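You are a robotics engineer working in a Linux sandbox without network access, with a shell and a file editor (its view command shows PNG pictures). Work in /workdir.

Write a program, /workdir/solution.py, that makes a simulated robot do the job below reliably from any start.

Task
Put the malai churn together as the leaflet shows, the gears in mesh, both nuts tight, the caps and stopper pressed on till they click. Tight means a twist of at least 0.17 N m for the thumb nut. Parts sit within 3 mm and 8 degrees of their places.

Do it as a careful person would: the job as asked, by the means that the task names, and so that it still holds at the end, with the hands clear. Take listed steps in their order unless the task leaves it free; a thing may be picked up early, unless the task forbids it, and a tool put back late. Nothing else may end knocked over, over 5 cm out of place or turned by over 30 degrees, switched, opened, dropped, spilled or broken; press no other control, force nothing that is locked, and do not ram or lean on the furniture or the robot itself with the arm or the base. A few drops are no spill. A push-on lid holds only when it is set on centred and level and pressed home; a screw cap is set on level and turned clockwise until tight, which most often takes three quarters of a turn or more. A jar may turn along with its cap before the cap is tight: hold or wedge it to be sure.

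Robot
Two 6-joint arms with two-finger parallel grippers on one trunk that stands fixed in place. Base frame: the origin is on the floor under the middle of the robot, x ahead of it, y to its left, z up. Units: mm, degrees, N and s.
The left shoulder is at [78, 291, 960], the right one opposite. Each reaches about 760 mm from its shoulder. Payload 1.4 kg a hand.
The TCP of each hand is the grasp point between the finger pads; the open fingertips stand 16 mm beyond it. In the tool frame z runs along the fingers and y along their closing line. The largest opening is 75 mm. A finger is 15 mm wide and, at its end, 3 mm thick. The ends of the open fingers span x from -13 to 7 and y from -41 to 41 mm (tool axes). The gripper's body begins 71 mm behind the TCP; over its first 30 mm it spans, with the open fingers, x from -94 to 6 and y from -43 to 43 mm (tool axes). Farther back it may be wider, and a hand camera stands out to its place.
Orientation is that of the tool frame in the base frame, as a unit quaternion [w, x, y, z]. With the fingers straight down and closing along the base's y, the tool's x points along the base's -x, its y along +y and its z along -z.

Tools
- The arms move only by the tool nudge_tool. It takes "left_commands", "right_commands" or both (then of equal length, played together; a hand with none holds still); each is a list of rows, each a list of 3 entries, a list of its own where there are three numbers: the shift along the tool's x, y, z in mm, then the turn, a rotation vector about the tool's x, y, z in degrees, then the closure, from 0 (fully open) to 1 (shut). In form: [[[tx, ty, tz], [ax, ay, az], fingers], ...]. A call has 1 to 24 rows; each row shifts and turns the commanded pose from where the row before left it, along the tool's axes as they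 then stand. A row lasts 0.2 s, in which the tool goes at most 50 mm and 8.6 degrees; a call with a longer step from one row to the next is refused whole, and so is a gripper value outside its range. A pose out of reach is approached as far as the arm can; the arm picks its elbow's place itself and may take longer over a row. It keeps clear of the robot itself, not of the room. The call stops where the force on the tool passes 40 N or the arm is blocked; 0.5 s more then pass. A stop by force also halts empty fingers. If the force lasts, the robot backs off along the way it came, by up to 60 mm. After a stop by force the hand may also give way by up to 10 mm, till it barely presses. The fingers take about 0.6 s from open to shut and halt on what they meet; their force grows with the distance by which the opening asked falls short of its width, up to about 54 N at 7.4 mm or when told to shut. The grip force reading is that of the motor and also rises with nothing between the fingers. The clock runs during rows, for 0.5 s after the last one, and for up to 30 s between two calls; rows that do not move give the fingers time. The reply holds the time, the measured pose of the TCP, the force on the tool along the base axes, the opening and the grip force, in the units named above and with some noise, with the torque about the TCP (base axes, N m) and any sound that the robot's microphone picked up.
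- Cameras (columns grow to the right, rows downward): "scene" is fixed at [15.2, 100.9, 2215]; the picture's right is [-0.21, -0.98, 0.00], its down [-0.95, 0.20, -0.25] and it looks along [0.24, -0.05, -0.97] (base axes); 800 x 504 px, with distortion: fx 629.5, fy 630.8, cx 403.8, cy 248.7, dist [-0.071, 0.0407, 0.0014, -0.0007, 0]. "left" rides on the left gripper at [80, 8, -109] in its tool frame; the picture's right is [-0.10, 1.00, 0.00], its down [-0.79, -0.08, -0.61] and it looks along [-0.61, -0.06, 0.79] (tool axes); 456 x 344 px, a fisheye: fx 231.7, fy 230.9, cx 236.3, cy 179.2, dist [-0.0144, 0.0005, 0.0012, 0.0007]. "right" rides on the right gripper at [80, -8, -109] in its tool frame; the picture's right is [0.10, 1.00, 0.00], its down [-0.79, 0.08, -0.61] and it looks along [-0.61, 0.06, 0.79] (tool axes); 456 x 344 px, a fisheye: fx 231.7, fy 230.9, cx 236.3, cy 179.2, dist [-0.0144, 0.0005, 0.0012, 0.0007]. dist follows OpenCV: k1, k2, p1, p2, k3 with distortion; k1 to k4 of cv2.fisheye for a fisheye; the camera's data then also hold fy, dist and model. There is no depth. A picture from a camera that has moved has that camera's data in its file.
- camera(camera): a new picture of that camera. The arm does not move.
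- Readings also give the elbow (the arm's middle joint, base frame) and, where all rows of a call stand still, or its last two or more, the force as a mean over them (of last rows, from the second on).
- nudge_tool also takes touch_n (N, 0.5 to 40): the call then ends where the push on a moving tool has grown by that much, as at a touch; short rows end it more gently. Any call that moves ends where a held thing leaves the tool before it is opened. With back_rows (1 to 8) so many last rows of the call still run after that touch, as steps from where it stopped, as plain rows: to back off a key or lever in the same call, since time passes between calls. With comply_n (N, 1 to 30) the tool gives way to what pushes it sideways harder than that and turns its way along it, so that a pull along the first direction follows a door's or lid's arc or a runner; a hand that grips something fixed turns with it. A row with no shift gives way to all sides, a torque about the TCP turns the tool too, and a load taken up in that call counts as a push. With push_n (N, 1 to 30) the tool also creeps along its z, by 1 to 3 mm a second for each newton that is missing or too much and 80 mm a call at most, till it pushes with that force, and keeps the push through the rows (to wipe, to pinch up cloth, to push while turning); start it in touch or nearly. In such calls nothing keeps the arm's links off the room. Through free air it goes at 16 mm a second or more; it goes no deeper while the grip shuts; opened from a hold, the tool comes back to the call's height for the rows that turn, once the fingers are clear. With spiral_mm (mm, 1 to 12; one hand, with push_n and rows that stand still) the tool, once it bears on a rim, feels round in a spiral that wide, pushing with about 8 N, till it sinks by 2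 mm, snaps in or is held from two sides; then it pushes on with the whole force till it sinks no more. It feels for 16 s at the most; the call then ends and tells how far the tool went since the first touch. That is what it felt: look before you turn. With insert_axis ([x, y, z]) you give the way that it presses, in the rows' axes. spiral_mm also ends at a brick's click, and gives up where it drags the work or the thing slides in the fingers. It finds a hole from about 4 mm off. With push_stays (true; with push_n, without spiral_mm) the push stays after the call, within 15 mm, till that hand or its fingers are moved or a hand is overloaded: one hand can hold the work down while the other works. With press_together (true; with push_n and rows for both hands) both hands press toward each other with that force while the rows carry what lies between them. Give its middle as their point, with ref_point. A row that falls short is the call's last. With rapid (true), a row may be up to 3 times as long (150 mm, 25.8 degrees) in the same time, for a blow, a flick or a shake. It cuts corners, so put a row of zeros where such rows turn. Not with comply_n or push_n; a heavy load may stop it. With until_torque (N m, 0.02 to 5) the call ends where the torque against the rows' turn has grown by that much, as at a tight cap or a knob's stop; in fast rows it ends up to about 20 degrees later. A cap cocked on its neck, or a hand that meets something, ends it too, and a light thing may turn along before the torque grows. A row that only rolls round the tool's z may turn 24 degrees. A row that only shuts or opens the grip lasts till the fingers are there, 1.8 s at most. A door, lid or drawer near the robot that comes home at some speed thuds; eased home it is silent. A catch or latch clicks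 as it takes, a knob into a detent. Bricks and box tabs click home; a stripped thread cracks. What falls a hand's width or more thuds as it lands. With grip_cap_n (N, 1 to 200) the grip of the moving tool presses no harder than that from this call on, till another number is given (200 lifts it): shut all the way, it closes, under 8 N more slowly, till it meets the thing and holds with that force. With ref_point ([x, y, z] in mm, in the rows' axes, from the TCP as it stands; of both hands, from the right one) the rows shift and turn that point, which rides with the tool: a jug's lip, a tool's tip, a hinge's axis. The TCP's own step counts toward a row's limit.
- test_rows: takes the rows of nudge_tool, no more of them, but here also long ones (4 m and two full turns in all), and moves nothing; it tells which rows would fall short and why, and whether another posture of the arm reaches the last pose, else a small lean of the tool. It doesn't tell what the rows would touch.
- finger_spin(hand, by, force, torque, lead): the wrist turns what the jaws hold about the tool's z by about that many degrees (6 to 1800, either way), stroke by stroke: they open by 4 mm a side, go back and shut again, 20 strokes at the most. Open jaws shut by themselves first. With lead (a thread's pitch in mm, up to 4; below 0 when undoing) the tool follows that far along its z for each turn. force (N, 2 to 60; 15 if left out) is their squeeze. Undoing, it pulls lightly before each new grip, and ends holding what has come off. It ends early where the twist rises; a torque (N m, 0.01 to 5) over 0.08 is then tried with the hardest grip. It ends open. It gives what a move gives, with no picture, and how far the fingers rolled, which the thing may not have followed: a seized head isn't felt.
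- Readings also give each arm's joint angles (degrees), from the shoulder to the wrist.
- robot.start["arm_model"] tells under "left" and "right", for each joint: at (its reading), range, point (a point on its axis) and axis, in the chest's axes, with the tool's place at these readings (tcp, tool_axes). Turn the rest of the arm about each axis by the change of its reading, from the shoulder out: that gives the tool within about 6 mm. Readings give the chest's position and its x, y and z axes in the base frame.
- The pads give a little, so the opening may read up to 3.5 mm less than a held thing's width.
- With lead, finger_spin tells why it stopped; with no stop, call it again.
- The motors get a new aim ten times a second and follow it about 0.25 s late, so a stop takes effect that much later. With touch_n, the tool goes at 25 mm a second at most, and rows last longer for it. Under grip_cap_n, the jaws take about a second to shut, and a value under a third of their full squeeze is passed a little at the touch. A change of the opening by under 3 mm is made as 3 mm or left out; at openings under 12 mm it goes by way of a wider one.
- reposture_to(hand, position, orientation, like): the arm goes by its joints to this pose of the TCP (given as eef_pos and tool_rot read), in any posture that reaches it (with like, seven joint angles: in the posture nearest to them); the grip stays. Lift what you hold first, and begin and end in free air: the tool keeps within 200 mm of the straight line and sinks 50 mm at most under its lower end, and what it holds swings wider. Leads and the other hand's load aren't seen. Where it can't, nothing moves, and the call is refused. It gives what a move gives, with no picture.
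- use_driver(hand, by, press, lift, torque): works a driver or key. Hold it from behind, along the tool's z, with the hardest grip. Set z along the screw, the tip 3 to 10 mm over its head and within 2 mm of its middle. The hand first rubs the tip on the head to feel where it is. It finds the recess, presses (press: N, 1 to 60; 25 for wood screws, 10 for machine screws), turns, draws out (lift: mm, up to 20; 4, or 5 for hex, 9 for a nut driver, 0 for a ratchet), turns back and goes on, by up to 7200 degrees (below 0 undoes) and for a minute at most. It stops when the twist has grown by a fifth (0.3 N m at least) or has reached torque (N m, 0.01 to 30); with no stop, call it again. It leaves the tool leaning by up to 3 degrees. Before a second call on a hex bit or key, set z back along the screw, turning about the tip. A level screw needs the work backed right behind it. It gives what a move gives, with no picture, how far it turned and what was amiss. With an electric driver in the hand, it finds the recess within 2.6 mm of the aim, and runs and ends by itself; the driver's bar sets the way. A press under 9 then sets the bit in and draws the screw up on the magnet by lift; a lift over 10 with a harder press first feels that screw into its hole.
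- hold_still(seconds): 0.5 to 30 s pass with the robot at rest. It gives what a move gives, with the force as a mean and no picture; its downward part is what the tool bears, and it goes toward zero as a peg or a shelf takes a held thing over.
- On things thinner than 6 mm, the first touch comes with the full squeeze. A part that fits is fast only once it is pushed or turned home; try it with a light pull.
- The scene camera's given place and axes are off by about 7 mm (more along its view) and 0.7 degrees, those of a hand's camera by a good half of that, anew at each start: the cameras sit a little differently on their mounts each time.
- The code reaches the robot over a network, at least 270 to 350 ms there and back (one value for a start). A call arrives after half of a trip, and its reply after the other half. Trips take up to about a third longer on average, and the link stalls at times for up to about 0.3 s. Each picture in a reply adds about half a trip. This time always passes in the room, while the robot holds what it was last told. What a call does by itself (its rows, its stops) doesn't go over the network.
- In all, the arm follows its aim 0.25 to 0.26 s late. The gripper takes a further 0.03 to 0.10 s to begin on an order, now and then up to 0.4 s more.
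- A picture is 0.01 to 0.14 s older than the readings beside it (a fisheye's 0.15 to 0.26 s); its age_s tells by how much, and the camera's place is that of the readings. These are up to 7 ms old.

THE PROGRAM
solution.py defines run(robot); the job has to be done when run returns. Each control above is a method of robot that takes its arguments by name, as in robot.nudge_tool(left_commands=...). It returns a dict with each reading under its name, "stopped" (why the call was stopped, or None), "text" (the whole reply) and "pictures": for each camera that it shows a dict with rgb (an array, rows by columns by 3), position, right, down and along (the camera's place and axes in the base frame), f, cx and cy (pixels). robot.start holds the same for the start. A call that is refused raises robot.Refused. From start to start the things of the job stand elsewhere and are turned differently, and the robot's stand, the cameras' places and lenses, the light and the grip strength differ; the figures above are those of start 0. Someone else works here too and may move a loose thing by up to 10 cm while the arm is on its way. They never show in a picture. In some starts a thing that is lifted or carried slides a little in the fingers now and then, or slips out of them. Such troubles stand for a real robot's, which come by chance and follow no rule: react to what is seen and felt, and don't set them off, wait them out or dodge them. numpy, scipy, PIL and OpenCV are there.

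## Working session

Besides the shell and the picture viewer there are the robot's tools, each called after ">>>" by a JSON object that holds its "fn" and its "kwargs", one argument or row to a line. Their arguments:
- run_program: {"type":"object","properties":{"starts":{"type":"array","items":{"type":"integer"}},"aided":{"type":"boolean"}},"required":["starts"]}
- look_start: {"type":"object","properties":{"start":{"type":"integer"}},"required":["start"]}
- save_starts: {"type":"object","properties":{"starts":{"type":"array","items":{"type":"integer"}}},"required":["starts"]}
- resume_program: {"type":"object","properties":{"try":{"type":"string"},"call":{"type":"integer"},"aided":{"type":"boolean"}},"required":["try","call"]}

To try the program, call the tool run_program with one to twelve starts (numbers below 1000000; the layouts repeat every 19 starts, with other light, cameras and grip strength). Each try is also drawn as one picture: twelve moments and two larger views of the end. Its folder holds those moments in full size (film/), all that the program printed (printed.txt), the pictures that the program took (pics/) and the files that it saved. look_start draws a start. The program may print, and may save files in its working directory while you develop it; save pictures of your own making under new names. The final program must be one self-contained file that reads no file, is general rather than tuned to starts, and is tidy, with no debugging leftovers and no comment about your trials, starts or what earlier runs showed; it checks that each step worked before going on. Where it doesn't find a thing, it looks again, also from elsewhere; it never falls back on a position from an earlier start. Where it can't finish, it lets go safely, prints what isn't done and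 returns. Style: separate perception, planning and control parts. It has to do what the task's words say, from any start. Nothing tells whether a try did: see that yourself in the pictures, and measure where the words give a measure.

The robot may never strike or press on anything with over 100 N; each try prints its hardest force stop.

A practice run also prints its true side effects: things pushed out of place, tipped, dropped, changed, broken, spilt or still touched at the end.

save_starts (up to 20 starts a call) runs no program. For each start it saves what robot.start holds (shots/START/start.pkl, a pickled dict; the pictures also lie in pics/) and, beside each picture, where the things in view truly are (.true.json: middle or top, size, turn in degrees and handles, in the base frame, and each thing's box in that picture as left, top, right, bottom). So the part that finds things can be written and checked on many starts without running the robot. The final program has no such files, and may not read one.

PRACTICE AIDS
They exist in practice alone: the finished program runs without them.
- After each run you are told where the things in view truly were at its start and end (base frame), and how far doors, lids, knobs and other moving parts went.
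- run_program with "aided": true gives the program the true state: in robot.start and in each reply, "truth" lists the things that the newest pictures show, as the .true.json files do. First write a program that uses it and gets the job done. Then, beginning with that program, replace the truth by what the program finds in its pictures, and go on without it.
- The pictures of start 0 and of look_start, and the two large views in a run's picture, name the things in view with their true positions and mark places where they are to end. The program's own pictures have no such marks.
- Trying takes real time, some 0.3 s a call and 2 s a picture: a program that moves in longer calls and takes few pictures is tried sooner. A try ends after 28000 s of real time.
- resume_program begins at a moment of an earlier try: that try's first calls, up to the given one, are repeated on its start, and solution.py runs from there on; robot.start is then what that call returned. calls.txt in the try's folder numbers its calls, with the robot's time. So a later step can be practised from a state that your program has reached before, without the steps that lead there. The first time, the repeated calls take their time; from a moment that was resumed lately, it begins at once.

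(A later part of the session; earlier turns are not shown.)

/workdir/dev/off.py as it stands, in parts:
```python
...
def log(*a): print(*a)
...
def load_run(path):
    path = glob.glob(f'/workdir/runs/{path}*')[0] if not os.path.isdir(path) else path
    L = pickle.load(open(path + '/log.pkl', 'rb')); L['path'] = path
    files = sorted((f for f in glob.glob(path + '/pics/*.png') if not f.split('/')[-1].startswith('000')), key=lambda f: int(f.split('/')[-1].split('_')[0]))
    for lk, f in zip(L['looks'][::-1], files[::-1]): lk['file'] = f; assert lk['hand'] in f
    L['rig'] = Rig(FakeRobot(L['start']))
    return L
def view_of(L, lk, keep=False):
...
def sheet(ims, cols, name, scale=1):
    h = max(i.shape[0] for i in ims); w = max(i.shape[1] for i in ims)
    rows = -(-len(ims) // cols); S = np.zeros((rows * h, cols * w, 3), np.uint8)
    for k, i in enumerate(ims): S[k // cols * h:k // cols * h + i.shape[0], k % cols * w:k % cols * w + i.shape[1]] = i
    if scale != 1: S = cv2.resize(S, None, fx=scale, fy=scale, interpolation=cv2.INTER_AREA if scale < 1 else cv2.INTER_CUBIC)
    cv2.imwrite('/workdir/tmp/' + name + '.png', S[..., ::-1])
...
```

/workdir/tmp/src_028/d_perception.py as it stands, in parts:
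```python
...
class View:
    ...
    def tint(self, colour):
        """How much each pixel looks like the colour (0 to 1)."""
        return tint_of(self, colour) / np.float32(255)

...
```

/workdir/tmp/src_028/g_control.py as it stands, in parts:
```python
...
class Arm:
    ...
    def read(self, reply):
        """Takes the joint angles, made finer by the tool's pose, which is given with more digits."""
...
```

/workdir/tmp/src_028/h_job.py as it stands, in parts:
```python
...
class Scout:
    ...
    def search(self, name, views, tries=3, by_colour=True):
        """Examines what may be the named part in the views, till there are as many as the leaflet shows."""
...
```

```bash
cd /workdir; cat > tmp/q8.py <<'EOF'
import re, glob, numpy as np
rows = []
for f in sorted(glob.glob('/workdir/runs/02[3-8]_*/log.txt')):
    for l in open(f):
        m = re.search(r'\[(\d+) .*confirm (.*) borne ([\d.]+) alike ([\d.]+).* err \[(.*)\]', l)
        if m:
            e = np.linalg.norm(np.array(m.group(5).split(), float)[:2]); rows.append((f.split('/')[-2], int(m.group(1)), m.group(2), float(m.group(3)), float(m.group(4)), round(e, 1)))
print(len(rows)); print('absent'); [print('  ', r) for r in rows if r[5] > 5]
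print('present, weak'); [print('  ', r) for r in rows if r[5] <= 5 and r[3] + r[4] < 0.72]
EOF
python3 tmp/q8.py; cat > tmp/q9.py <<'EOF'
exec(open('/workdir/dev/off.py').read())
L = load_run('028_start36'); ims = []
for lk in L['looks']:
    if lk['call'] in (574, 825, 872):
        v = view_of(L, lk); v.arm.white = lk['white']; ims += [v.rgb, np.dstack([np.uint8(255 * v.tint('black') * v.valid)] * 3)]
sheet(ims[::2] + ims[1::2], 3, 'c36')
EOF
python3 tmp/q9.py
```

```text
775
absent
   ('024_start10', 358, 'paddle', 0.63, 0.77, np.float64(7.6))
   ('025_start0', 678, 'nut', 0.19, 0.06, np.float64(88.1))
   ('027_start25', 295, 'paddle', 0.17, 0.08, np.float64(17.5))
   ('027_start28', 888, 'spindle cap', 0.1, 0.0, np.float64(30.7))
   ('027_start29', 333, 'paddle', 0.62, 0.78, np.float64(6.2))
   ('028_start17', 406, 'bush', 0.07, 0.13, np.float64(46.8))
present, weak
   ('024_start8', 581, 'nut', 0.43, 0.26, np.float64(2.1))
   ('024_start8', 746, 'nut', 0.41, 0.3, np.float64(0.9))
   ('025_start18', 366, 'ring', 0.55, 0.07, np.float64(1.0))
   ('027_start12', 567, 'ring', 0.23, 0.28, np.float64(4.7))
   ('027_start19', 439, 'stopper', 0.23, 0.39, np.float64(1.4))
   ('027_start28', 976, 'axle cap', 0.08, 0.6, np.float64(1.2))
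   ('027_start28', 994, 'axle cap', 0.04, 0.59, np.float64(1.6))
   ('027_start28', 1012, 'axle cap', 0.08, 0.62, np.float64(1.4))
   ('027_start28', 1029, 'axle cap', 0.09, 0.59, np.float64(2.0))
   ('027_start28', 1047, 'axle cap', 0.07, 0.62, np.float64(1.9))
   ('028_start21', 165, 'spindle', 0.38, 0.33, np.float64(1.5))
   ('028_start35', 450, 'stopper', 0.4, 0.08, np.float64(0.8))
   ('028_start36', 549, 'stopper', 0.35, 0.31, np.float64(0.8))
   ('028_start36', 574, 'nut', 0.4, 0.14, np.float64(2.2))
   ('028_start36', 825, 'nut', 0.4, 0.16, np.float64(2.2))
   ('028_start36', 841, 'nut', 0.36, 0.14, np.float64(2.1))
   ('028_start36', 857, 'nut', 0.35, 0.23, np.float64(1.5))
   ('028_start36', 872, 'nut', 0.38, 0.13, np.float64(2.4))
   ('028_start42', 948, 'axle cap', 0.07, 0.58, np.float64(1.1))
```

View /workdir/tmp/c36.png

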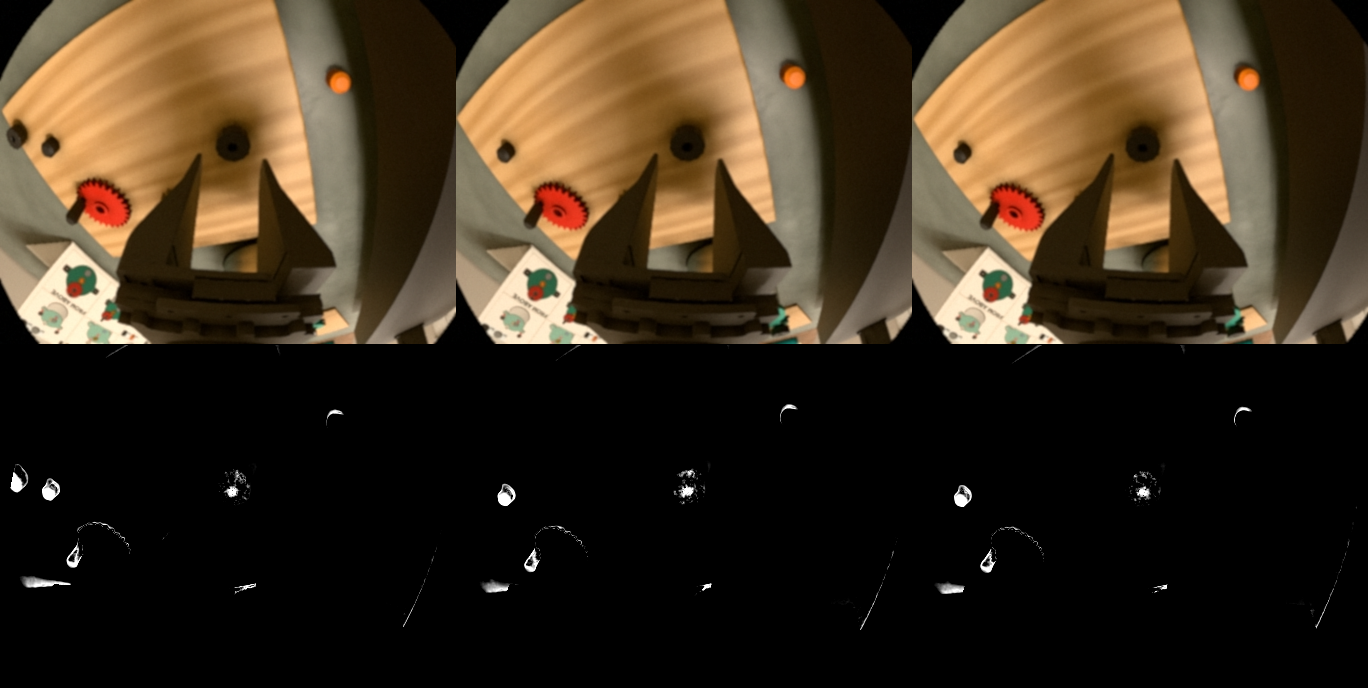

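```bash
cd /workdir && wc -l src/* && cat src/a_geometry.py src/b_things.py src/c_robot.py
```

```text
   288 src/a_geometry.py
   205 src/b_things.py
   145 src/c_robot.py
   342 src/d_perception.py
   446 src/e_survey.py
   382 src/f_planning.py
   340 src/g_control.py
   695 src/h_job.py
  2843 total
"""Puts the malai churn together with two arms, guided by the hand cameras.

Parts of this file: geometry, models (the things and the robot), perception, planning, control, the job.
Units: mm, degrees, N. Poses are 4 x 4 matrices in the base frame unless said otherwise.
"""
import contextlib
import copy
import functools
import itertools
import math

import cv2
import numpy as np
from scipy.linalg import block_diag
from scipy.spatial.distance import cdist
from scipy.spatial.transform import Rotation

# ======================================================================================================
# Geometry
# ======================================================================================================

EX, EY, EZ = np.eye(3)
DOWN = np.diag([-1.0, 1.0, -1.0])


def unit(v):
    v = np.asarray(v, float)
    return v / np.maximum(np.linalg.norm(v, axis=-1, keepdims=True), 1e-12)


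def wrap(angle, period=360.0):
    return (angle + period / 2) % period - period / 2


def ramp(x, low, high):
    return np.clip((x - low) / (high - low), 0, 1)


def heading(v):
    return math.degrees(math.atan2(v[1], v[0]))


def angle_between(a, b):
    return math.degrees(math.acos(np.clip(unit(a) @ unit(b), -1, 1)))


def rot(v):
    return cv2.Rodrigues(np.radians(np.asarray(v, float)))[0]


def rotvec(R):
    return np.degrees(cv2.Rodrigues(np.ascontiguousarray(R))[0].ravel())


def swing(a, b):
    """The smallest rotation that takes direction a to direction b."""
    axis = np.cross(a, b)
    if np.linalg.norm(axis) < 1e-9:
        axis = np.cross(a, [0.6, 0.8, 0.0])
    return rot(unit(axis) * angle_between(a, b))


def pose(p=(0, 0, 0), R=None):
    T = np.eye(4)
    T[:3, 3] = p
    if R is not None:
        T[:3, :3] = R
    return T


def upright(p, yaw=0.0):
    return pose(p, rot(EZ * yaw))


def inv(T):
    return np.linalg.inv(T)


def apply(T, P):
    return np.asarray(P, float) @ T[:3, :3].T + T[:3, 3]


def shifted(T, d):
    return pose(T[:3, 3] + d, T[:3, :3])


def backed(tool, by):
    return shifted(tool, -by * tool[:3, 2])


def nudged(T, x):
    """T shifted by x[:3] and turned about its own origin by x[3:], both along the outer axes."""
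    return pose(T[:3, 3] + x[:3], rot(x[3:]) @ T[:3, :3])


def difference(T, origin):
    """The x for which nudged(origin, x) is T."""
    return np.concatenate([T[:3, 3] - origin[:3, 3], rotvec(T[:3, :3] @ origin[:3, :3].T)])


def tilt(T):
    return angle_between(T[:3, 2], EZ)


def lean(tool):
    return 180 - tilt(tool)


def level_distance(a, b):
    return np.linalg.norm(np.asarray(a)[..., :2] - np.asarray(b)[..., :2], axis=-1)


def strongest(options):
    """Of tuples that begin with a score, the one with the highest score, or None."""
    return max(options, key=lambda option: option[0], default=None)


def circle(r, x=0.0, y=0.0, n=36):
    a = np.arange(n) * 2 * np.pi / n
    return np.c_[x + r * np.cos(a), y + r * np.sin(a)]


def hexagon(flats):
    return circle(flats / math.sqrt(3), n=6)


def rectangle(x0, x1, y0, y1):
    return np.array([[x1, y1], [x0, y1], [x0, y0], [x1, y0]], float)


def toothed(teeth, profile):
    """An outline that repeats profile, a list of (share of the pitch, radius)."""
    share, r = np.array(profile).T
    a = (np.arange(teeth)[:, None] + share) * 2 * np.pi / teeth
    return np.c_[(r * np.cos(a)).ravel(), (r * np.sin(a)).ravel()]


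def eared(r, reach, half, rounded=False, n=30):
    """The outline of a disc with two opposite tabs along x."""
    a = np.linspace(1, -1, n + 1) * (math.asin(half / r) - np.pi / 2) + np.pi / 2
    end = np.linspace(-np.pi / 2, np.pi / 2, 13)
    tab = np.c_[reach - half + half * np.cos(end), half * np.sin(end)] if rounded else [[reach, -half], [reach, half]]
    side = np.vstack([tab, np.c_[r * np.cos(a), r * np.sin(a)]])
    return np.vstack([side, -side])


def prism(z0, z1, outline, *holes, top=None):
    """A slice of a solid; with top, its outline tapers to that one on the way up."""
    return z0, z1, [(outline, outline if top is None else top)] + [(h[::-1], h[::-1]) for h in holes]


class Solid:
    """A union of prisms, kept as points along its edges and as a stack of distance maps."""

    def __init__(self, *prisms, spacing=1.2, cell=0.25):
        self.prisms, self.cell = prisms, cell
        self.sample_edges(spacing)
        self.low, self.high = self.points.min(0) - 1, self.points.max(0) + 1
        self.middle = (self.low + self.high) / 2
        self.radius = np.linalg.norm(self.points - self.middle, axis=1).max()
        self.rasterise()
        self.find_exposed_edges()

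    def sample_edges(self, spacing):
        rows = []
        for z0, z1, loops in self.prisms:
            for low, high in loops:
                A, B = np.c_[low, np.full(len(low), z0)], np.c_[high, np.full(len(low), z1)]
                side = unit(np.cross(np.roll(A, -1, 0) - A, B - A))
                flat = np.tile(EZ, (len(A), 1))
                for a, b, other in ((A, np.roll(A, -1, 0), -flat), (B, np.roll(B, -1, 0), flat),
                                    (A, B, np.roll(side, 1, 0))):
                    length = np.linalg.norm(b - a, axis=1)
                    count = np.maximum(1, np.round(length / spacing + 0.013)).astype(int)
                    i = np.repeat(np.arange(len(a)), count)
                    t = (np.arange(len(i)) - (np.cumsum(count) - count)[i] + 0.5) / count[i]
                    rows.append(np.c_[a[i] + (b - a)[i] * t[:, None], unit(b - a)[i], side[i], other[i],
                                      (length / count)[i]])
        rows = np.vstack(rows)
        self.points, self.tangents, self.n1, self.n2 = (rows[:, i:i + 3].copy() for i in (0, 3, 6, 9))
        self.lengths = rows[:, 12]

    def rasterise(self):
        self.levels = np.unique([z for p in self.prisms for z in p[:2]])
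        self.corner = self.low[:2] - 2 * self.cell
        size = np.ceil((self.high - self.low)[:2] / self.cell).astype(int) + 5
        self.volume = np.zeros((len(self.levels) + 1, size[1], size[0]), bool)
        for z0, z1, loops in self.prisms:
            outlines = [np.round((top - self.corner) / self.cell * 16).astype(np.int32) for _, top in loops]
            mask = cv2.fillPoly(np.zeros(size[::-1], np.uint8), outlines, 1, shift=4)
            self.volume[np.searchsorted(self.levels, z0) + 1:np.searchsorted(self.levels, z1) + 1] |= mask > 0
        reach = lambda mask: cv2.distanceTransform(mask.astype(np.uint8), cv2.DIST_L2, 5)
        self.maps = np.array([reach(~mask) - reach(mask) for mask in self.volume[1:-1]]) * self.cell

    def find_exposed_edges(self):
        cosines = (self.n1 * self.n2).sum(1)
        self.sharp = cosines < 0.85
        probe = lambda way: self.contains(self.points + 2 * self.cell * way)
        over_face = lambda own, other: own + unit(own * cosines[:, None] - other)
        corner, beside, below = map(probe, (self.n1 + self.n2, over_face(self.n1, self.n2), over_face(self.n2, self.n1)))
        level = np.abs(self.tangents[:, 2]) < 1e-6
        standing = self.sharp & corner & ~beside & level
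        self.exposed = standing | ~(corner | self.sharp & (beside | below))
        self.n2[standing] *= -1
        self.outward = unit(self.n1 + self.n2)
        self.concave = standing | self.sharp & ~level & (np.cross(self.n2, self.n1)[:, 2] < 0)

    def cells(self, P):
        at = (P[..., :2] - self.corner) / self.cell
        held = np.clip(at, 0, np.array(self.volume.shape[:0:-1]) - 1)
        return np.rint(held[..., 1]).astype(int), np.rint(held[..., 0]).astype(int), (at - held) * self.cell

    def contains(self, P):
        row, column, _ = self.cells(P)
        return self.volume[np.searchsorted(self.levels, P[..., 2]), row, column]

    def distance(self, P):
        """Signed distance of each point from the solid."""
        row, column, beyond = self.cells(P)
        flat, beyond = self.maps[:, row, column], np.linalg.norm(beyond, axis=1)
        flat = np.where(beyond > 0, np.hypot(flat, beyond), flat)
        height = np.maximum(self.levels[:-1, None] - P[:, 2], P[:, 2] - self.levels[1:, None])
        return (np.hypot(np.maximum(flat, 0), np.maximum(height, 0)) + np.minimum(np.maximum(flat, height), 0)).min(0)

    def hides(self, P, eye):
        """Which of the points have some of the solid between them and the eye."""
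        d = eye - P
        d = np.where(np.abs(d) < 1e-9, 1e-9, d)
        a, b = (self.low - P) / d, (self.high - P) / d
        near, far = np.minimum(a, b).max(1).clip(0, 1), np.maximum(a, b).min(1).clip(0, 1)
        hit = far > near
        if hit.any():
            steps = int(((far - near) * np.linalg.norm(d, axis=1))[hit].max() / 1.5) + 3
            t = near[hit, None] + (far - near)[hit, None] * np.linspace(0, 1, steps)
            hit[hit] = self.contains(P[hit, None] + t[..., None] * d[hit, None]).any(1)
        return hit

    def visible(self, eye):
        """Indices of the edge points seen from the eye, and which of them lie on an occluding edge."""
        d = eye - self.points
        f1, f2 = (d * self.n1).sum(1) > 0, (d * self.n2).sum(1) > 0
        i = np.flatnonzero(((f1 != f2) & ~self.concave | self.sharp & f1 & f2) & self.exposed)
        i = i[~self.hides(self.points[i] + 2 * self.cell * self.outward[i], eye)]
        return i, f1[i] != f2[i]


class Body:
    """A solid at a pose; it is flat if it stands on one of its ends."""

    def __init__(self, name, solid, T, flat=True):
        self.name, self.solid, self.T, self.flat = name, solid, T, flat

    @property
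    def middle(self):
        return apply(self.T, self.solid.middle)

    @property
    def bottom(self):
        return apply(self.T, self.solid.points)[:, 2].min()

    def at(self, T):
        return Body(self.name, self.solid, T, self.flat)

    def turned(self, yaw):
        return self.at(self.T @ upright(0 * EZ, yaw))

    def distance(self, P):
        return self.solid.distance(apply(inv(self.T), P))


class Held:
    """A body that a hand has taken from its origin and holds by a grip, at the pose T in the tool frame.

    The anchor is that pose as it was when the body last came to rest between the fingers."""

    def __init__(self, body, grip, T):
        self.body, self.origin, self.grip, self.borne = body, body.T, grip, 0.0
        self.T = self.anchor = T

    def body_at(self, tool):
        return self.body.at(tool @ self.T)


def move(things, T):
    for thing in things:
        thing.T = T @ thing.T


# ======================================================================================================
# Models: the things
# ======================================================================================================

TIP = 16.0  # how far the fingertips stand beyond the TCP
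TIPS, PAD = TIP * EZ, (TIP - 4) * EZ  # the points between the fingertips, and between the pads that pinch small parts
TABLE = 740.0
BOARD_TOP = 750.0
SLAB = Solid(prism(845, 897, rectangle(-80, 164, -428, 428)), spacing=20, cell=2)
BOARD = Solid(prism(0, 9.8, rectangle(-139.1, 139.1, -124.1, 124.1)), spacing=4, cell=1)
LEAFLET = Solid(*[prism(z, z + 45, rectangle(0.55 * z - 5, 205, -218, 218)) for z in range(0, 270, 45)], spacing=30, cell=3)

STUD, AXLE, FILLER, HANDLE = 73.2, 44.1, -36.1, 22.7  # distances from the middle of pot, lid or crank gear
SOCKET_TOP, RIM, STUD_TOP = 26.4, 85.5, 104.3
PIVOT, COLLAR, SPINDLE_TOP = 10.0, 20.5, 120.5
LID_TOP, BOSS_TOP, AXLE_TOP = 6.0, 11.5, 37.3
PITCH, TIGHT = 1.0, 0.17  # of the nuts: mm a turn, and N m
NUT_PINCH, NUT_OPENING = 10.0 * EZ, 47.0
HOLDER = (90.5, 70.7)  # the spindle's holder, from the middle of its board


def gear(teeth, *flank):
    """A gear's outline; flank lists (share of the pitch, radius) from a tooth's tip to its root."""
    return toothed(teeth, [(-share, r) for share, r in flank[::-1]] + list(flank))


def pin(z0, z1, z2, r, tip, x=0.0, y=0.0):
    return prism(z0, z1, circle(r, x, y, 24)), prism(z1, z2, circle(r, x, y, 24), top=circle(tip, x, y, 24))


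def cap(r, tip):
    return Solid(prism(0, 11.6, circle(r), circle(5.2)), prism(11.6, 15.1, circle(r), top=circle(tip)))


SOLIDS = {
    "pot": Solid(prism(0, 2.8, circle(56.3, n=72)), prism(2.8, 84, circle(56.3, n=72), circle(54.5, n=72)),
                 prism(84, RIM, eared(58.2, 84.1, 11.3), circle(54.7, n=72)),
                 prism(RIM, STUD_TOP, circle(2.5, STUD, n=16)), prism(RIM, STUD_TOP, circle(2.5, -STUD, n=16)),
                 prism(2.8, SOCKET_TOP, circle(10.8), circle(4.8, n=24)), spacing=2.0, cell=0.4),
    "holder": Solid(prism(0, 18.3, circle(12), circle(4.8, n=24))),
    "spindle": Solid(prism(0, COLLAR, circle(4, n=24)), prism(COLLAR, 24.7, circle(8.9)), prism(24.7, 117.7, hexagon(8.1)),
                     prism(117.7, SPINDLE_TOP, hexagon(8.1), top=hexagon(5.1))),
    "paddle": Solid(prism(0, 18.3, circle(10.9), hexagon(8.75)[::-1, ::-1]), prism(0, 18.3, rectangle(8, 45, -1.75, 1.75)),
                    prism(0, 18.3, rectangle(-45, -8, -1.75, 1.75))),
    "spacer": Solid(prism(0, 8, circle(9.85), circle(5.55))),
    "lid": Solid(prism(0, LID_TOP, eared(59.3, 86.4, 13.1, True), circle(3.7, STUD, n=16), circle(3.7, -STUD, n=16),
                       circle(8.4), circle(10.4, 0, FILLER)), prism(LID_TOP, BOSS_TOP, circle(9.1, 0, AXLE)),
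                 *pin(BOSS_TOP, 35.3, AXLE_TOP, 4.9, 3.8, y=AXLE), spacing=2.0, cell=0.4),
    "ring": Solid(prism(0, 4, circle(11.35), circle(5.55))),
    "bush": Solid(prism(0, 6.2, circle(8), circle(5.55)), prism(6.2, 13.9, circle(11.8), circle(5.55))),
    "stopper": Solid(prism(0, 6, circle(10)), prism(6, 15.8, circle(13))),
    "nut": Solid(prism(0, 4.3, circle(7.5), circle(4)), prism(4.3, 15.1, circle(12.55), circle(4))),
    "crank": Solid(prism(0, 9.1, gear(26, (0.03, 33.7), (0.16, 31.85), (0.3, 28.25)), circle(5.65)),
                   prism(9.1, 12.7, circle(8.8), circle(5.65)), *pin(9.1, 38, 42.1, 7.4, 5.1, y=HANDLE)),
    "gear": Solid(prism(0, 10.1, gear(10, (0.04, 14.25), (0.13, 13.07), (0.33, 9.4)), hexagon(8.7)),
                  prism(10.1, 18.1, circle(9.2), hexagon(8.7))),
    "spindle cap": cap(7.95, 5.2),
    "axle cap": cap(9.1, 6.3),
}


class Kind:
    """How a loose part looks and may lie.

    patch: the radius of its coloured patch; height: that of its middle; yaws: turns to try when it stands;
    twins: turns that leave its outline alike; sides: tilts at which it lies on level ground; leans: tilts at which it
    may rest on a board's edge; rights: the tilt from which it surely falls back onto its foot; holes: the height and
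    radius of each mouth that looks dark."""

    def __init__(self, colour, patch, height, yaws=(0,), twins=(), sides=(90,), leans=(15, 28, 40, 54, 68), rights=20,
                 holes=(), two_faced=False, bladed=False):
        self.colour, self.patch, self.centre, self.yaws, self.twins = colour, patch, EZ * height, yaws, twins
        self.sides = [rot(EY * a) @ rot(EX * 90 * bladed) for a in sides]
        self.leans, self.rights, self.holes, self.two_faced, self.bladed = leans, rights, holes, two_faced, bladed


KINDS = {
    "lid": Kind("teal", 55, 4, range(0, 180, 10), (0, 180), (), (8,), 10),
    "crank": Kind("red", 30, 5, (0, 7), [k * 360 / 26 for k in range(26)], (), (9, 16)),
    "paddle": Kind("blue", 13, 9.15, range(0, 180, 10), (), (11.7, 0, -11.7), (12, 30), 35, two_faced=True, bladed=True),
    "spacer": Kind("red", 10, 4, rights=35, two_faced=True),
    "gear": Kind("yellow", 12, 8, (0, 18), range(0, 180, 36), (90, 122), rights=30),
    "bush": Kind("yellow", 12, 9, sides=(90, 58.5)),
    "nut": Kind("black", 11, 9.7, sides=(90, 40.4), holes=[(0, 4), (15.1, 4)]),
    "axle cap": Kind("black", 11, 7.5, holes=[(0, 5.2)]),
    "spindle cap": Kind("orange", 8, 7.5, holes=[(0, 5.2)]),
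    "stopper": Kind("grey", 12, 10, sides=(90, 63.4)),
    "ring": Kind("white", 11, 2, rights=35, two_faced=True),
}
LOOKALIKES = [("gear", "bush"), ("nut", "axle cap"), ("stopper", "ring")]
WEIGHTS = {"pot": 11.0, "spindle": 0.5, "lid": 0.8, "crank": 0.4}  # N; the other parts weigh next to nothing
ANY_YAW = range(0, 360, 15)
SLANTS = (0, 13, -13, 26, -26)


class Grip:
    """A way to hold a part: the tool's pose T in the part's frame, the pinched point and the part's width there.

    The tool may end up higher by slack."""

    def __init__(self, T, pinch, width, slack=1.0, cost=0.0):
        self.T, self.pinch, self.width, self.slack, self.cost = T, np.array(pinch, float), width, slack, cost


def from_above(width, tips, slack=2.0, at=(0, 0), yaws=ANY_YAW):
    """Grips round the upright line through at, plumb or slanting, with the fingertips at the height tips."""
    grips, pinch = [], np.array([*at, tips + 4])
    for slant, yaw in itertools.product(SLANTS, yaws):
        R, offset = rot(EZ * yaw) @ rot(-EY * slant) @ DOWN, slant / 10
        reach = (4 - (5.6 - abs(offset)) * abs(R[2, 0])) / -R[2, 2]
        grips.append(Grip(pose(pinch - R @ [offset, 0, TIP - reach], R), pinch, width, slack, abs(slant) / 5))
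    return grips


def from_any_side(width, pinch, closings=None, reaches=(9, 6, 3), offsets=(0, 3, -3, -6)):
    """Grips that pinch a point along one of the closing lines, with the fingertips past it by one of the reaches."""
    for closing in np.c_[circle(1, n=24), np.zeros(24)] if closings is None else closings:
        for angle in range(0, 360, 10):
            z = rot(closing * angle) @ (EX if closing[2] else -EZ)
            R = np.array([np.cross(closing, z), closing, z]).T
            for reach, offset in itertools.product(reaches, offsets):
                if offset >= -3 - 0.9 * reach:
                    cost = (9 - reach + abs(offset)) / 3 + 8 * abs(closing[1] * closing[2])
                    yield Grip(pose(pinch + R @ [-offset, 0, reach - TIP], R), pinch, width, cost=cost)


def askew(grip, angle):
    """The grip with its closing line tilted by an angle, and raised for the lower finger's sake; the part then seems wider."""
    pinch = grip.pinch + EZ * abs(angle) / 6
    T = pose(pinch, rot(grip.T[:3, 0] * angle)) @ pose(-grip.pinch) @ grip.T
    return Grip(T, pinch, grip.width + abs(angle) / 10, cost=grip.cost + abs(angle) / 5)


def turned_about_z(axis, yaws):
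    return [rot(EZ * yaw) @ axis for yaw in yaws]


PAST_THE_LID = range(-150, -29, 15)  # at these yaws the camera sees the pot beside the lid in the hand
ACROSS_PADDLE = (0, 180, 15, -15, 165, 195, 30, -30, 150, 210)
ACROSS_BLADE = [rot(EX * skew) @ EZ for skew in (0, 180, 18, -18, 162, 198)]
UPRIGHT_GRIPS = {
    "spindle": from_above(8.1, 88.0, 4, yaws=range(0, 360, 60)),
    "paddle": from_above(21.8, 7.0, 3, yaws=ACROSS_PADDLE),
    "spacer": from_above(19.7, 1.0),
    "lid": from_above(9.8, 15.0, at=(0, AXLE), yaws=PAST_THE_LID),
    "ring": from_above(22.7, 0.0, 0.5),
    "bush": from_above(23.6, 8.0, 1.7),
    "stopper": from_above(26.0, 8.5),
    "nut": from_above(25.1, 5.0, 2.5),
    "crank": from_above(14.8, 18.0, 3, (0, HANDLE)),
    "gear": from_above(18.4, 11.5, 1.5),
    "spindle cap": from_above(15.9, 3.5),
    "axle cap": from_above(18.2, 3.5),
}
PINCHES = {
    "pot": [(4.5, (55.4 * c, 55.4 * s, 76), turned_about_z(np.array([c, s, 0]), (0, 180)), (9,), (0,))
            for c, s in circle(1, n=12) if abs(s) > 0.6],
    "spindle": [(8.1, (0, 0, 100), turned_about_z(EY, range(0, 360, 60)))],
    "paddle": [(21.8, (0, 0, 12), turned_about_z(EY, ACROSS_PADDLE)), (18.3, (25, 0, 9.15), ACROSS_BLADE, (7, 4), (0,)),
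               (18.3, (-25, 0, 9.15), ACROSS_BLADE, (7, 4), (0,))],
    "spacer": [(19.7, (0, 0, 4))],
    "lid": [(9.8, (0, AXLE, 24))],
    "ring": [(22.7, (0, 0, 2), None, (6, 3, 1.5))],
    "bush": [(23.6, (0, 0, 10))],
    "stopper": [(26.0, (0, 0, 11))],
    "nut": [(25.1, (0, 0, 9.7))],
    "crank": [(14.8, (0, HANDLE, 27))],
    "gear": [(28.0, (0, 0, 5.5))],
    "spindle cap": [(15.9, (0, 0, 7))],
    "axle cap": [(18.2, (0, 0, 7))],
}


class Place:
    """Where a part goes: onto its host at xy and the height z, turned by one of the yaws.

    It gets there through mouths, each a host, the height of its top and how near to aim at it, and is let go drop
    above its seat. Then it may have to be pressed or screwed home."""

    def __init__(self, name, host, xy, z, mouths, yaws=ANY_YAW, drop=0.0, home=None):
        self.name, self.host, self.xy, self.z, self.mouths = name, host, xy, z, mouths
        self.yaws, self.drop, self.home, self.pressed = yaws, drop, home, home in ("push", "click")


MIDDLE = (0, 0)
IN_POT, ON_STUDS, ON_SPINDLE = ("pot", SOCKET_TOP, 0.5), ("pot", STUD_TOP, 0.6), ("spindle", SPINDLE_TOP, 0.8)
IN_LID, ON_AXLE = ("lid", LID_TOP, 0.45), ("lid", AXLE_TOP, 0.7)
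LEAFLET_STEPS = [
    Place("spindle", "pot", MIDDLE, SOCKET_TOP - COLLAR, [IN_POT], (30, 210)),
    Place("paddle", "spindle", MIDDLE, 24.7, [ON_SPINDLE], (-30, 150), 12),
    Place("spacer", "spindle", MIDDLE, 43.0, [ON_SPINDLE], drop=6),
    Place("paddle", "spindle", MIDDLE, 51.0, [ON_SPINDLE], (30, 210), 4),
    Place("lid", "pot", MIDDLE, RIM, [ON_SPINDLE, ON_STUDS], (0, 180)),
    Place("ring", "lid", (0, AXLE), BOSS_TOP, [ON_AXLE], drop=4),
    Place("bush", "lid", MIDDLE, LID_TOP - 6.2, [ON_SPINDLE, IN_LID], home="push"),
    Place("stopper", "lid", (0, FILLER), LID_TOP - 6.0, [IN_LID], home="click"),
    Place("nut", "pot", (STUD, 0), RIM + LID_TOP, [ON_STUDS], drop=6, home="screw"),
    Place("nut", "pot", (-STUD, 0), RIM + LID_TOP, [ON_STUDS], drop=6, home="screw"),
    Place("crank", "lid", (0, AXLE), BOSS_TOP + 4, [ON_AXLE], (0,)),
    Place("gear", "spindle", MIDDLE, 93.4, [ON_SPINDLE], range(0, 360, 60)),
    Place("spindle cap", "spindle", MIDDLE, 112.0, [ON_SPINDLE], home="click"),
    Place("axle cap", "lid", (0, AXLE), 28.2, [ON_AXLE], home="click"),
]


# ======================================================================================================
# Models: the robot
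# ======================================================================================================

HANDS = ("left", "right")
REAL_JOINTS = [0, 1, 3, 4, 5, 6]
SQUARE = np.array([0.0, 0.0, 90.0, 90.0, 90.0, 0.0])  # the posture in which all axes lie along the base's
OPEN = 75.0

# A finger, level by level from its tip: z, far x, near x, inner y and outer y (y from the pad).
FINGER = np.array([
    [16, -5.5, 5.6, 0.0, 2.9], [12, -9.4, 6.0, 0.0, 3.5], [6, -14.3, 5.9, 0.0, 4.6], [-2, -21.5, 5.8, 0.2, 6.1],
    [-12, -30.6, 6.0, 0.8, 7.7], [-22, -39.0, 6.0, 1.3, 11.8], [-32, -48.4, 6.0, 2.0, 16.0],
    [-42, -58.4, 6.0, 2.8, 20.3], [-50, -74.0, 6.0, 3.0, 23.2], [-56, -92.0, 6.0, 3.0, 24.5],
    [-80, -92.0, 6.0, 3.0, 28.0]])


def finger_balls():
    balls, z = [], TIP - 1.3
    while z > -66:
        far, near, inner, outer = (np.interp(-z, -FINGER[:, 0], FINGER[:, k]) for k in range(1, 5))
        r = (outer - inner) / 2
        count = math.ceil((near - far - 2 * r) / (1.3 * r)) + 1
        balls += [[x, inner + r, z, 1.15 * r] for x in np.linspace(far + r, near - r, count)]
        z -= 1.3 * r
    return np.array(balls)


FINGER_BALLS = finger_balls()
PALM_BALLS = np.array([[x, y, -88, 20] for x in (-80, -56, -32, -8) for y in (-30, -10, 10, 30)]
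                      + [[-44, 0, z, 36] for z in (-110, -140, -170)]
                      + [[x, 0, -118, 18] for x in (0, 20, 40, 60)] + [[80, 0, -116, 28]], float)


def hand_balls(width):
    """Balls (x, y, z, radius) that cover the hand, in the tool frame."""
    finger = FINGER_BALLS + [0, width / 2, 0, 0]
    return np.vstack([finger, finger * [1, -1, 1, 1], PALM_BALLS])


OPEN_HAND = hand_balls(OPEN)[:-5]  # what the robot itself keeps clear of its body, however the fingers stand


def carried(T, balls):
    return np.c_[apply(T, balls[:, :3]), balls[:, 3]]


class Kinematics:
    """One arm. Its errors: six joint offsets, four joints' give under gravity, its foot's pose, its hand's length."""

    USUAL_ERRORS = np.array([0, 0.1, 0.15, 0, 0, 0, 0.06, -0.12, 0.32, 0.1, -2.5, -0.5, -3.4, 0, -0.95, 0, -3.0])
    ERROR_SPREAD = np.array([0.7, 0.6, 0.5, 2.6, 2.4, 2.6, 0.02, 0.04, 0.08, 0.1, 14, 5, 4, 0.2, 0.3, 0.1, 1.0])
    ZEROED_AT = np.array([0.0, 30.0, 95.0, 54.0, 90.0, 0.0])  # in this posture the TCP is read almost truly
    MASSES = np.array([1.0, 1.0, 0.4, 0.4, 0.7])

    def __init__(self, model, chest):
        self.limits = np.array(model["range"])[REAL_JOINTS]
        self.zero = np.array(model["at"])[REAL_JOINTS]
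        self.axes = unit(np.array(model["axis"])[REAL_JOINTS])
        self.points = np.array(model["point"])[REAL_JOINTS] + chest
        self.tool = pose(model["tcp"] + chest, Rotation.from_matrix(np.array(model["tool_axes"]).T).as_matrix())
        self.tool, axes, self.points = self.chain(SQUARE)
        self.axes, self.zero = np.round(axes), SQUARE
        self.foot = self.points[0]
        self.wrist = np.array([self.points[5, 0], self.foot[1], self.points[4, 2]])
        self.errors = self.USUAL_ERRORS.copy()
        slopes = self.slopes(self.ZEROED_AT, np.eye(4))[:3]
        self.weight = np.diag(self.ERROR_SPREAD ** -2.0) + slopes.T @ slopes / 1.2 ** 2

    def chain(self, q):
        """The tool's pose as the robot reads it, and each joint's axis and a point on it."""
        R, p = np.eye(3), np.zeros(3)
        axes, points = np.empty((6, 3)), np.empty((6, 3))
        for j, angle in enumerate(q - self.zero):
            axes[j], points[j] = R @ self.axes[j], R @ self.points[j] + p
            R = R @ rot(self.axes[j] * angle)
            p = points[j] - R @ self.points[j]
        return pose(p, R) @ self.tool, axes, points

    def nominal(self, q):
        return self.chain(q)[0]

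    def jacobian(self, q, point=(0, 0, 0)):
        """Shift of a point of the tool, and turn of the tool, for a degree of each joint."""
        T, axes, points = self.chain(q)
        return np.vstack([np.radians(np.cross(axes, apply(T, point) - points)).T, axes.T])

    def gravity(self, q):
        """The torque of the arm's own weight about each joint, in N m."""
        T, axes, p = self.chain(q)
        centres = np.array([(p[1] + p[2]) / 2, (p[2] + p[3]) / 2, p[3], p[4], apply(T, [-44, 0, -100])])
        beyond = np.triu(np.ones((6, 5)), -1) * self.MASSES
        arm = beyond @ centres - beyond.sum(1)[:, None] * p
        return (arm[:, 0] * axes[:, 1] - arm[:, 1] * axes[:, 0]) * 9.81e-3

    def deviation(self, load, errors):
        return errors[:6] + np.concatenate([[0], errors[6:10], [0]]) * load

    def footing(self, errors):
        return nudged(pose(self.foot), errors[10:16]) @ pose(-self.foot)

    def fk(self, q, errors=None, load=None):
        """Where the tool truly is at these joint readings."""
        errors = self.errors if errors is None else errors
        load = self.gravity(q) if load is None else load
        return self.footing(errors) @ self.nominal(q + self.deviation(load, errors)) @ pose(EZ * errors[16])

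    def slopes(self, q, frame):
        """How a frame on the tool moves for a unit of each of the errors."""
        load = self.gravity(q)
        at = self.fk(q, load=load) @ frame
        moved = [self.fk(q, self.errors + 0.05 * e, load) @ frame for e in np.eye(len(self.errors))]
        return np.array([difference(T, at) for T in moved]).T / 0.05

    def ik(self, T, margin=5.0):
        """The joint readings that truly bring the tool to T, or None."""
        M = inv(self.footing(self.errors)) @ T @ inv(self.tool @ pose(EZ * self.errors[16]))
        w = apply(M, self.wrist) - self.foot
        azimuth = math.atan2(w[1], w[0])
        R = rot(-EZ * math.degrees(azimuth)) @ M[:3, :3]
        pitch, side, roll = math.atan2(R[0, 2], R[2, 2]), -math.asin(R[1, 2]), math.atan2(R[1, 0], R[1, 1])
        flat = lambda v: complex(v[0], -v[2])
        upper, fore = flat(self.points[2] - self.points[1]), flat(self.points[3] - self.points[2])
        span = (complex(math.hypot(w[0], w[1]), -w[2]) - flat(self.points[1] - self.foot)
                - flat(self.wrist - self.points[3]) * np.exp(1j * pitch))
        stretch = (abs(span) ** 2 - abs(upper) ** 2 - abs(fore) ** 2) / (2 * abs(upper) * abs(fore))
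        if abs(stretch) > math.cos(math.radians(15 + 3 * margin)):
            return None
        elbow = math.acos(stretch) - np.angle(fore / upper)
        shoulder = np.angle(span / (upper + fore * np.exp(1j * elbow)))
        turns = np.degrees([azimuth, shoulder, elbow, pitch - shoulder - elbow, side, roll])
        q = SQUARE + self.axes.sum(1) * wrap(turns)
        q = q - self.deviation(self.gravity(q), self.errors)
        return q if np.all((q > self.limits[:, 0] + margin) & (q < self.limits[:, 1] - margin)) else None

    def link_balls(self, q):
        """Balls (x, y, z, radius) that cover the arm from its foot to the elbow, and from there to the wrist."""
        _, axes, p = self.chain(q + self.errors[:6])
        wrist = p[4] + axes[4] * ((p[5] - p[4]) @ axes[4])
        upper = [[*p[0], 60]] + [[*(p[1] + (p[2] - p[1]) * t), 55] for t in (0, 0.2, 0.4, 0.6)]
        fore = [[*(p[2] + (p[3] - p[2]) * t), 55] for t in (0, 0.25, 0.5, 0.75, 1)]
        fore += [[*wrist, 42], [*(p[4] + 35 * axes[4]), 48], [*((p[3] + p[4]) / 2), 48]]
        return [carried(self.footing(self.errors), np.array(balls)) for balls in (upper, fore)]
```

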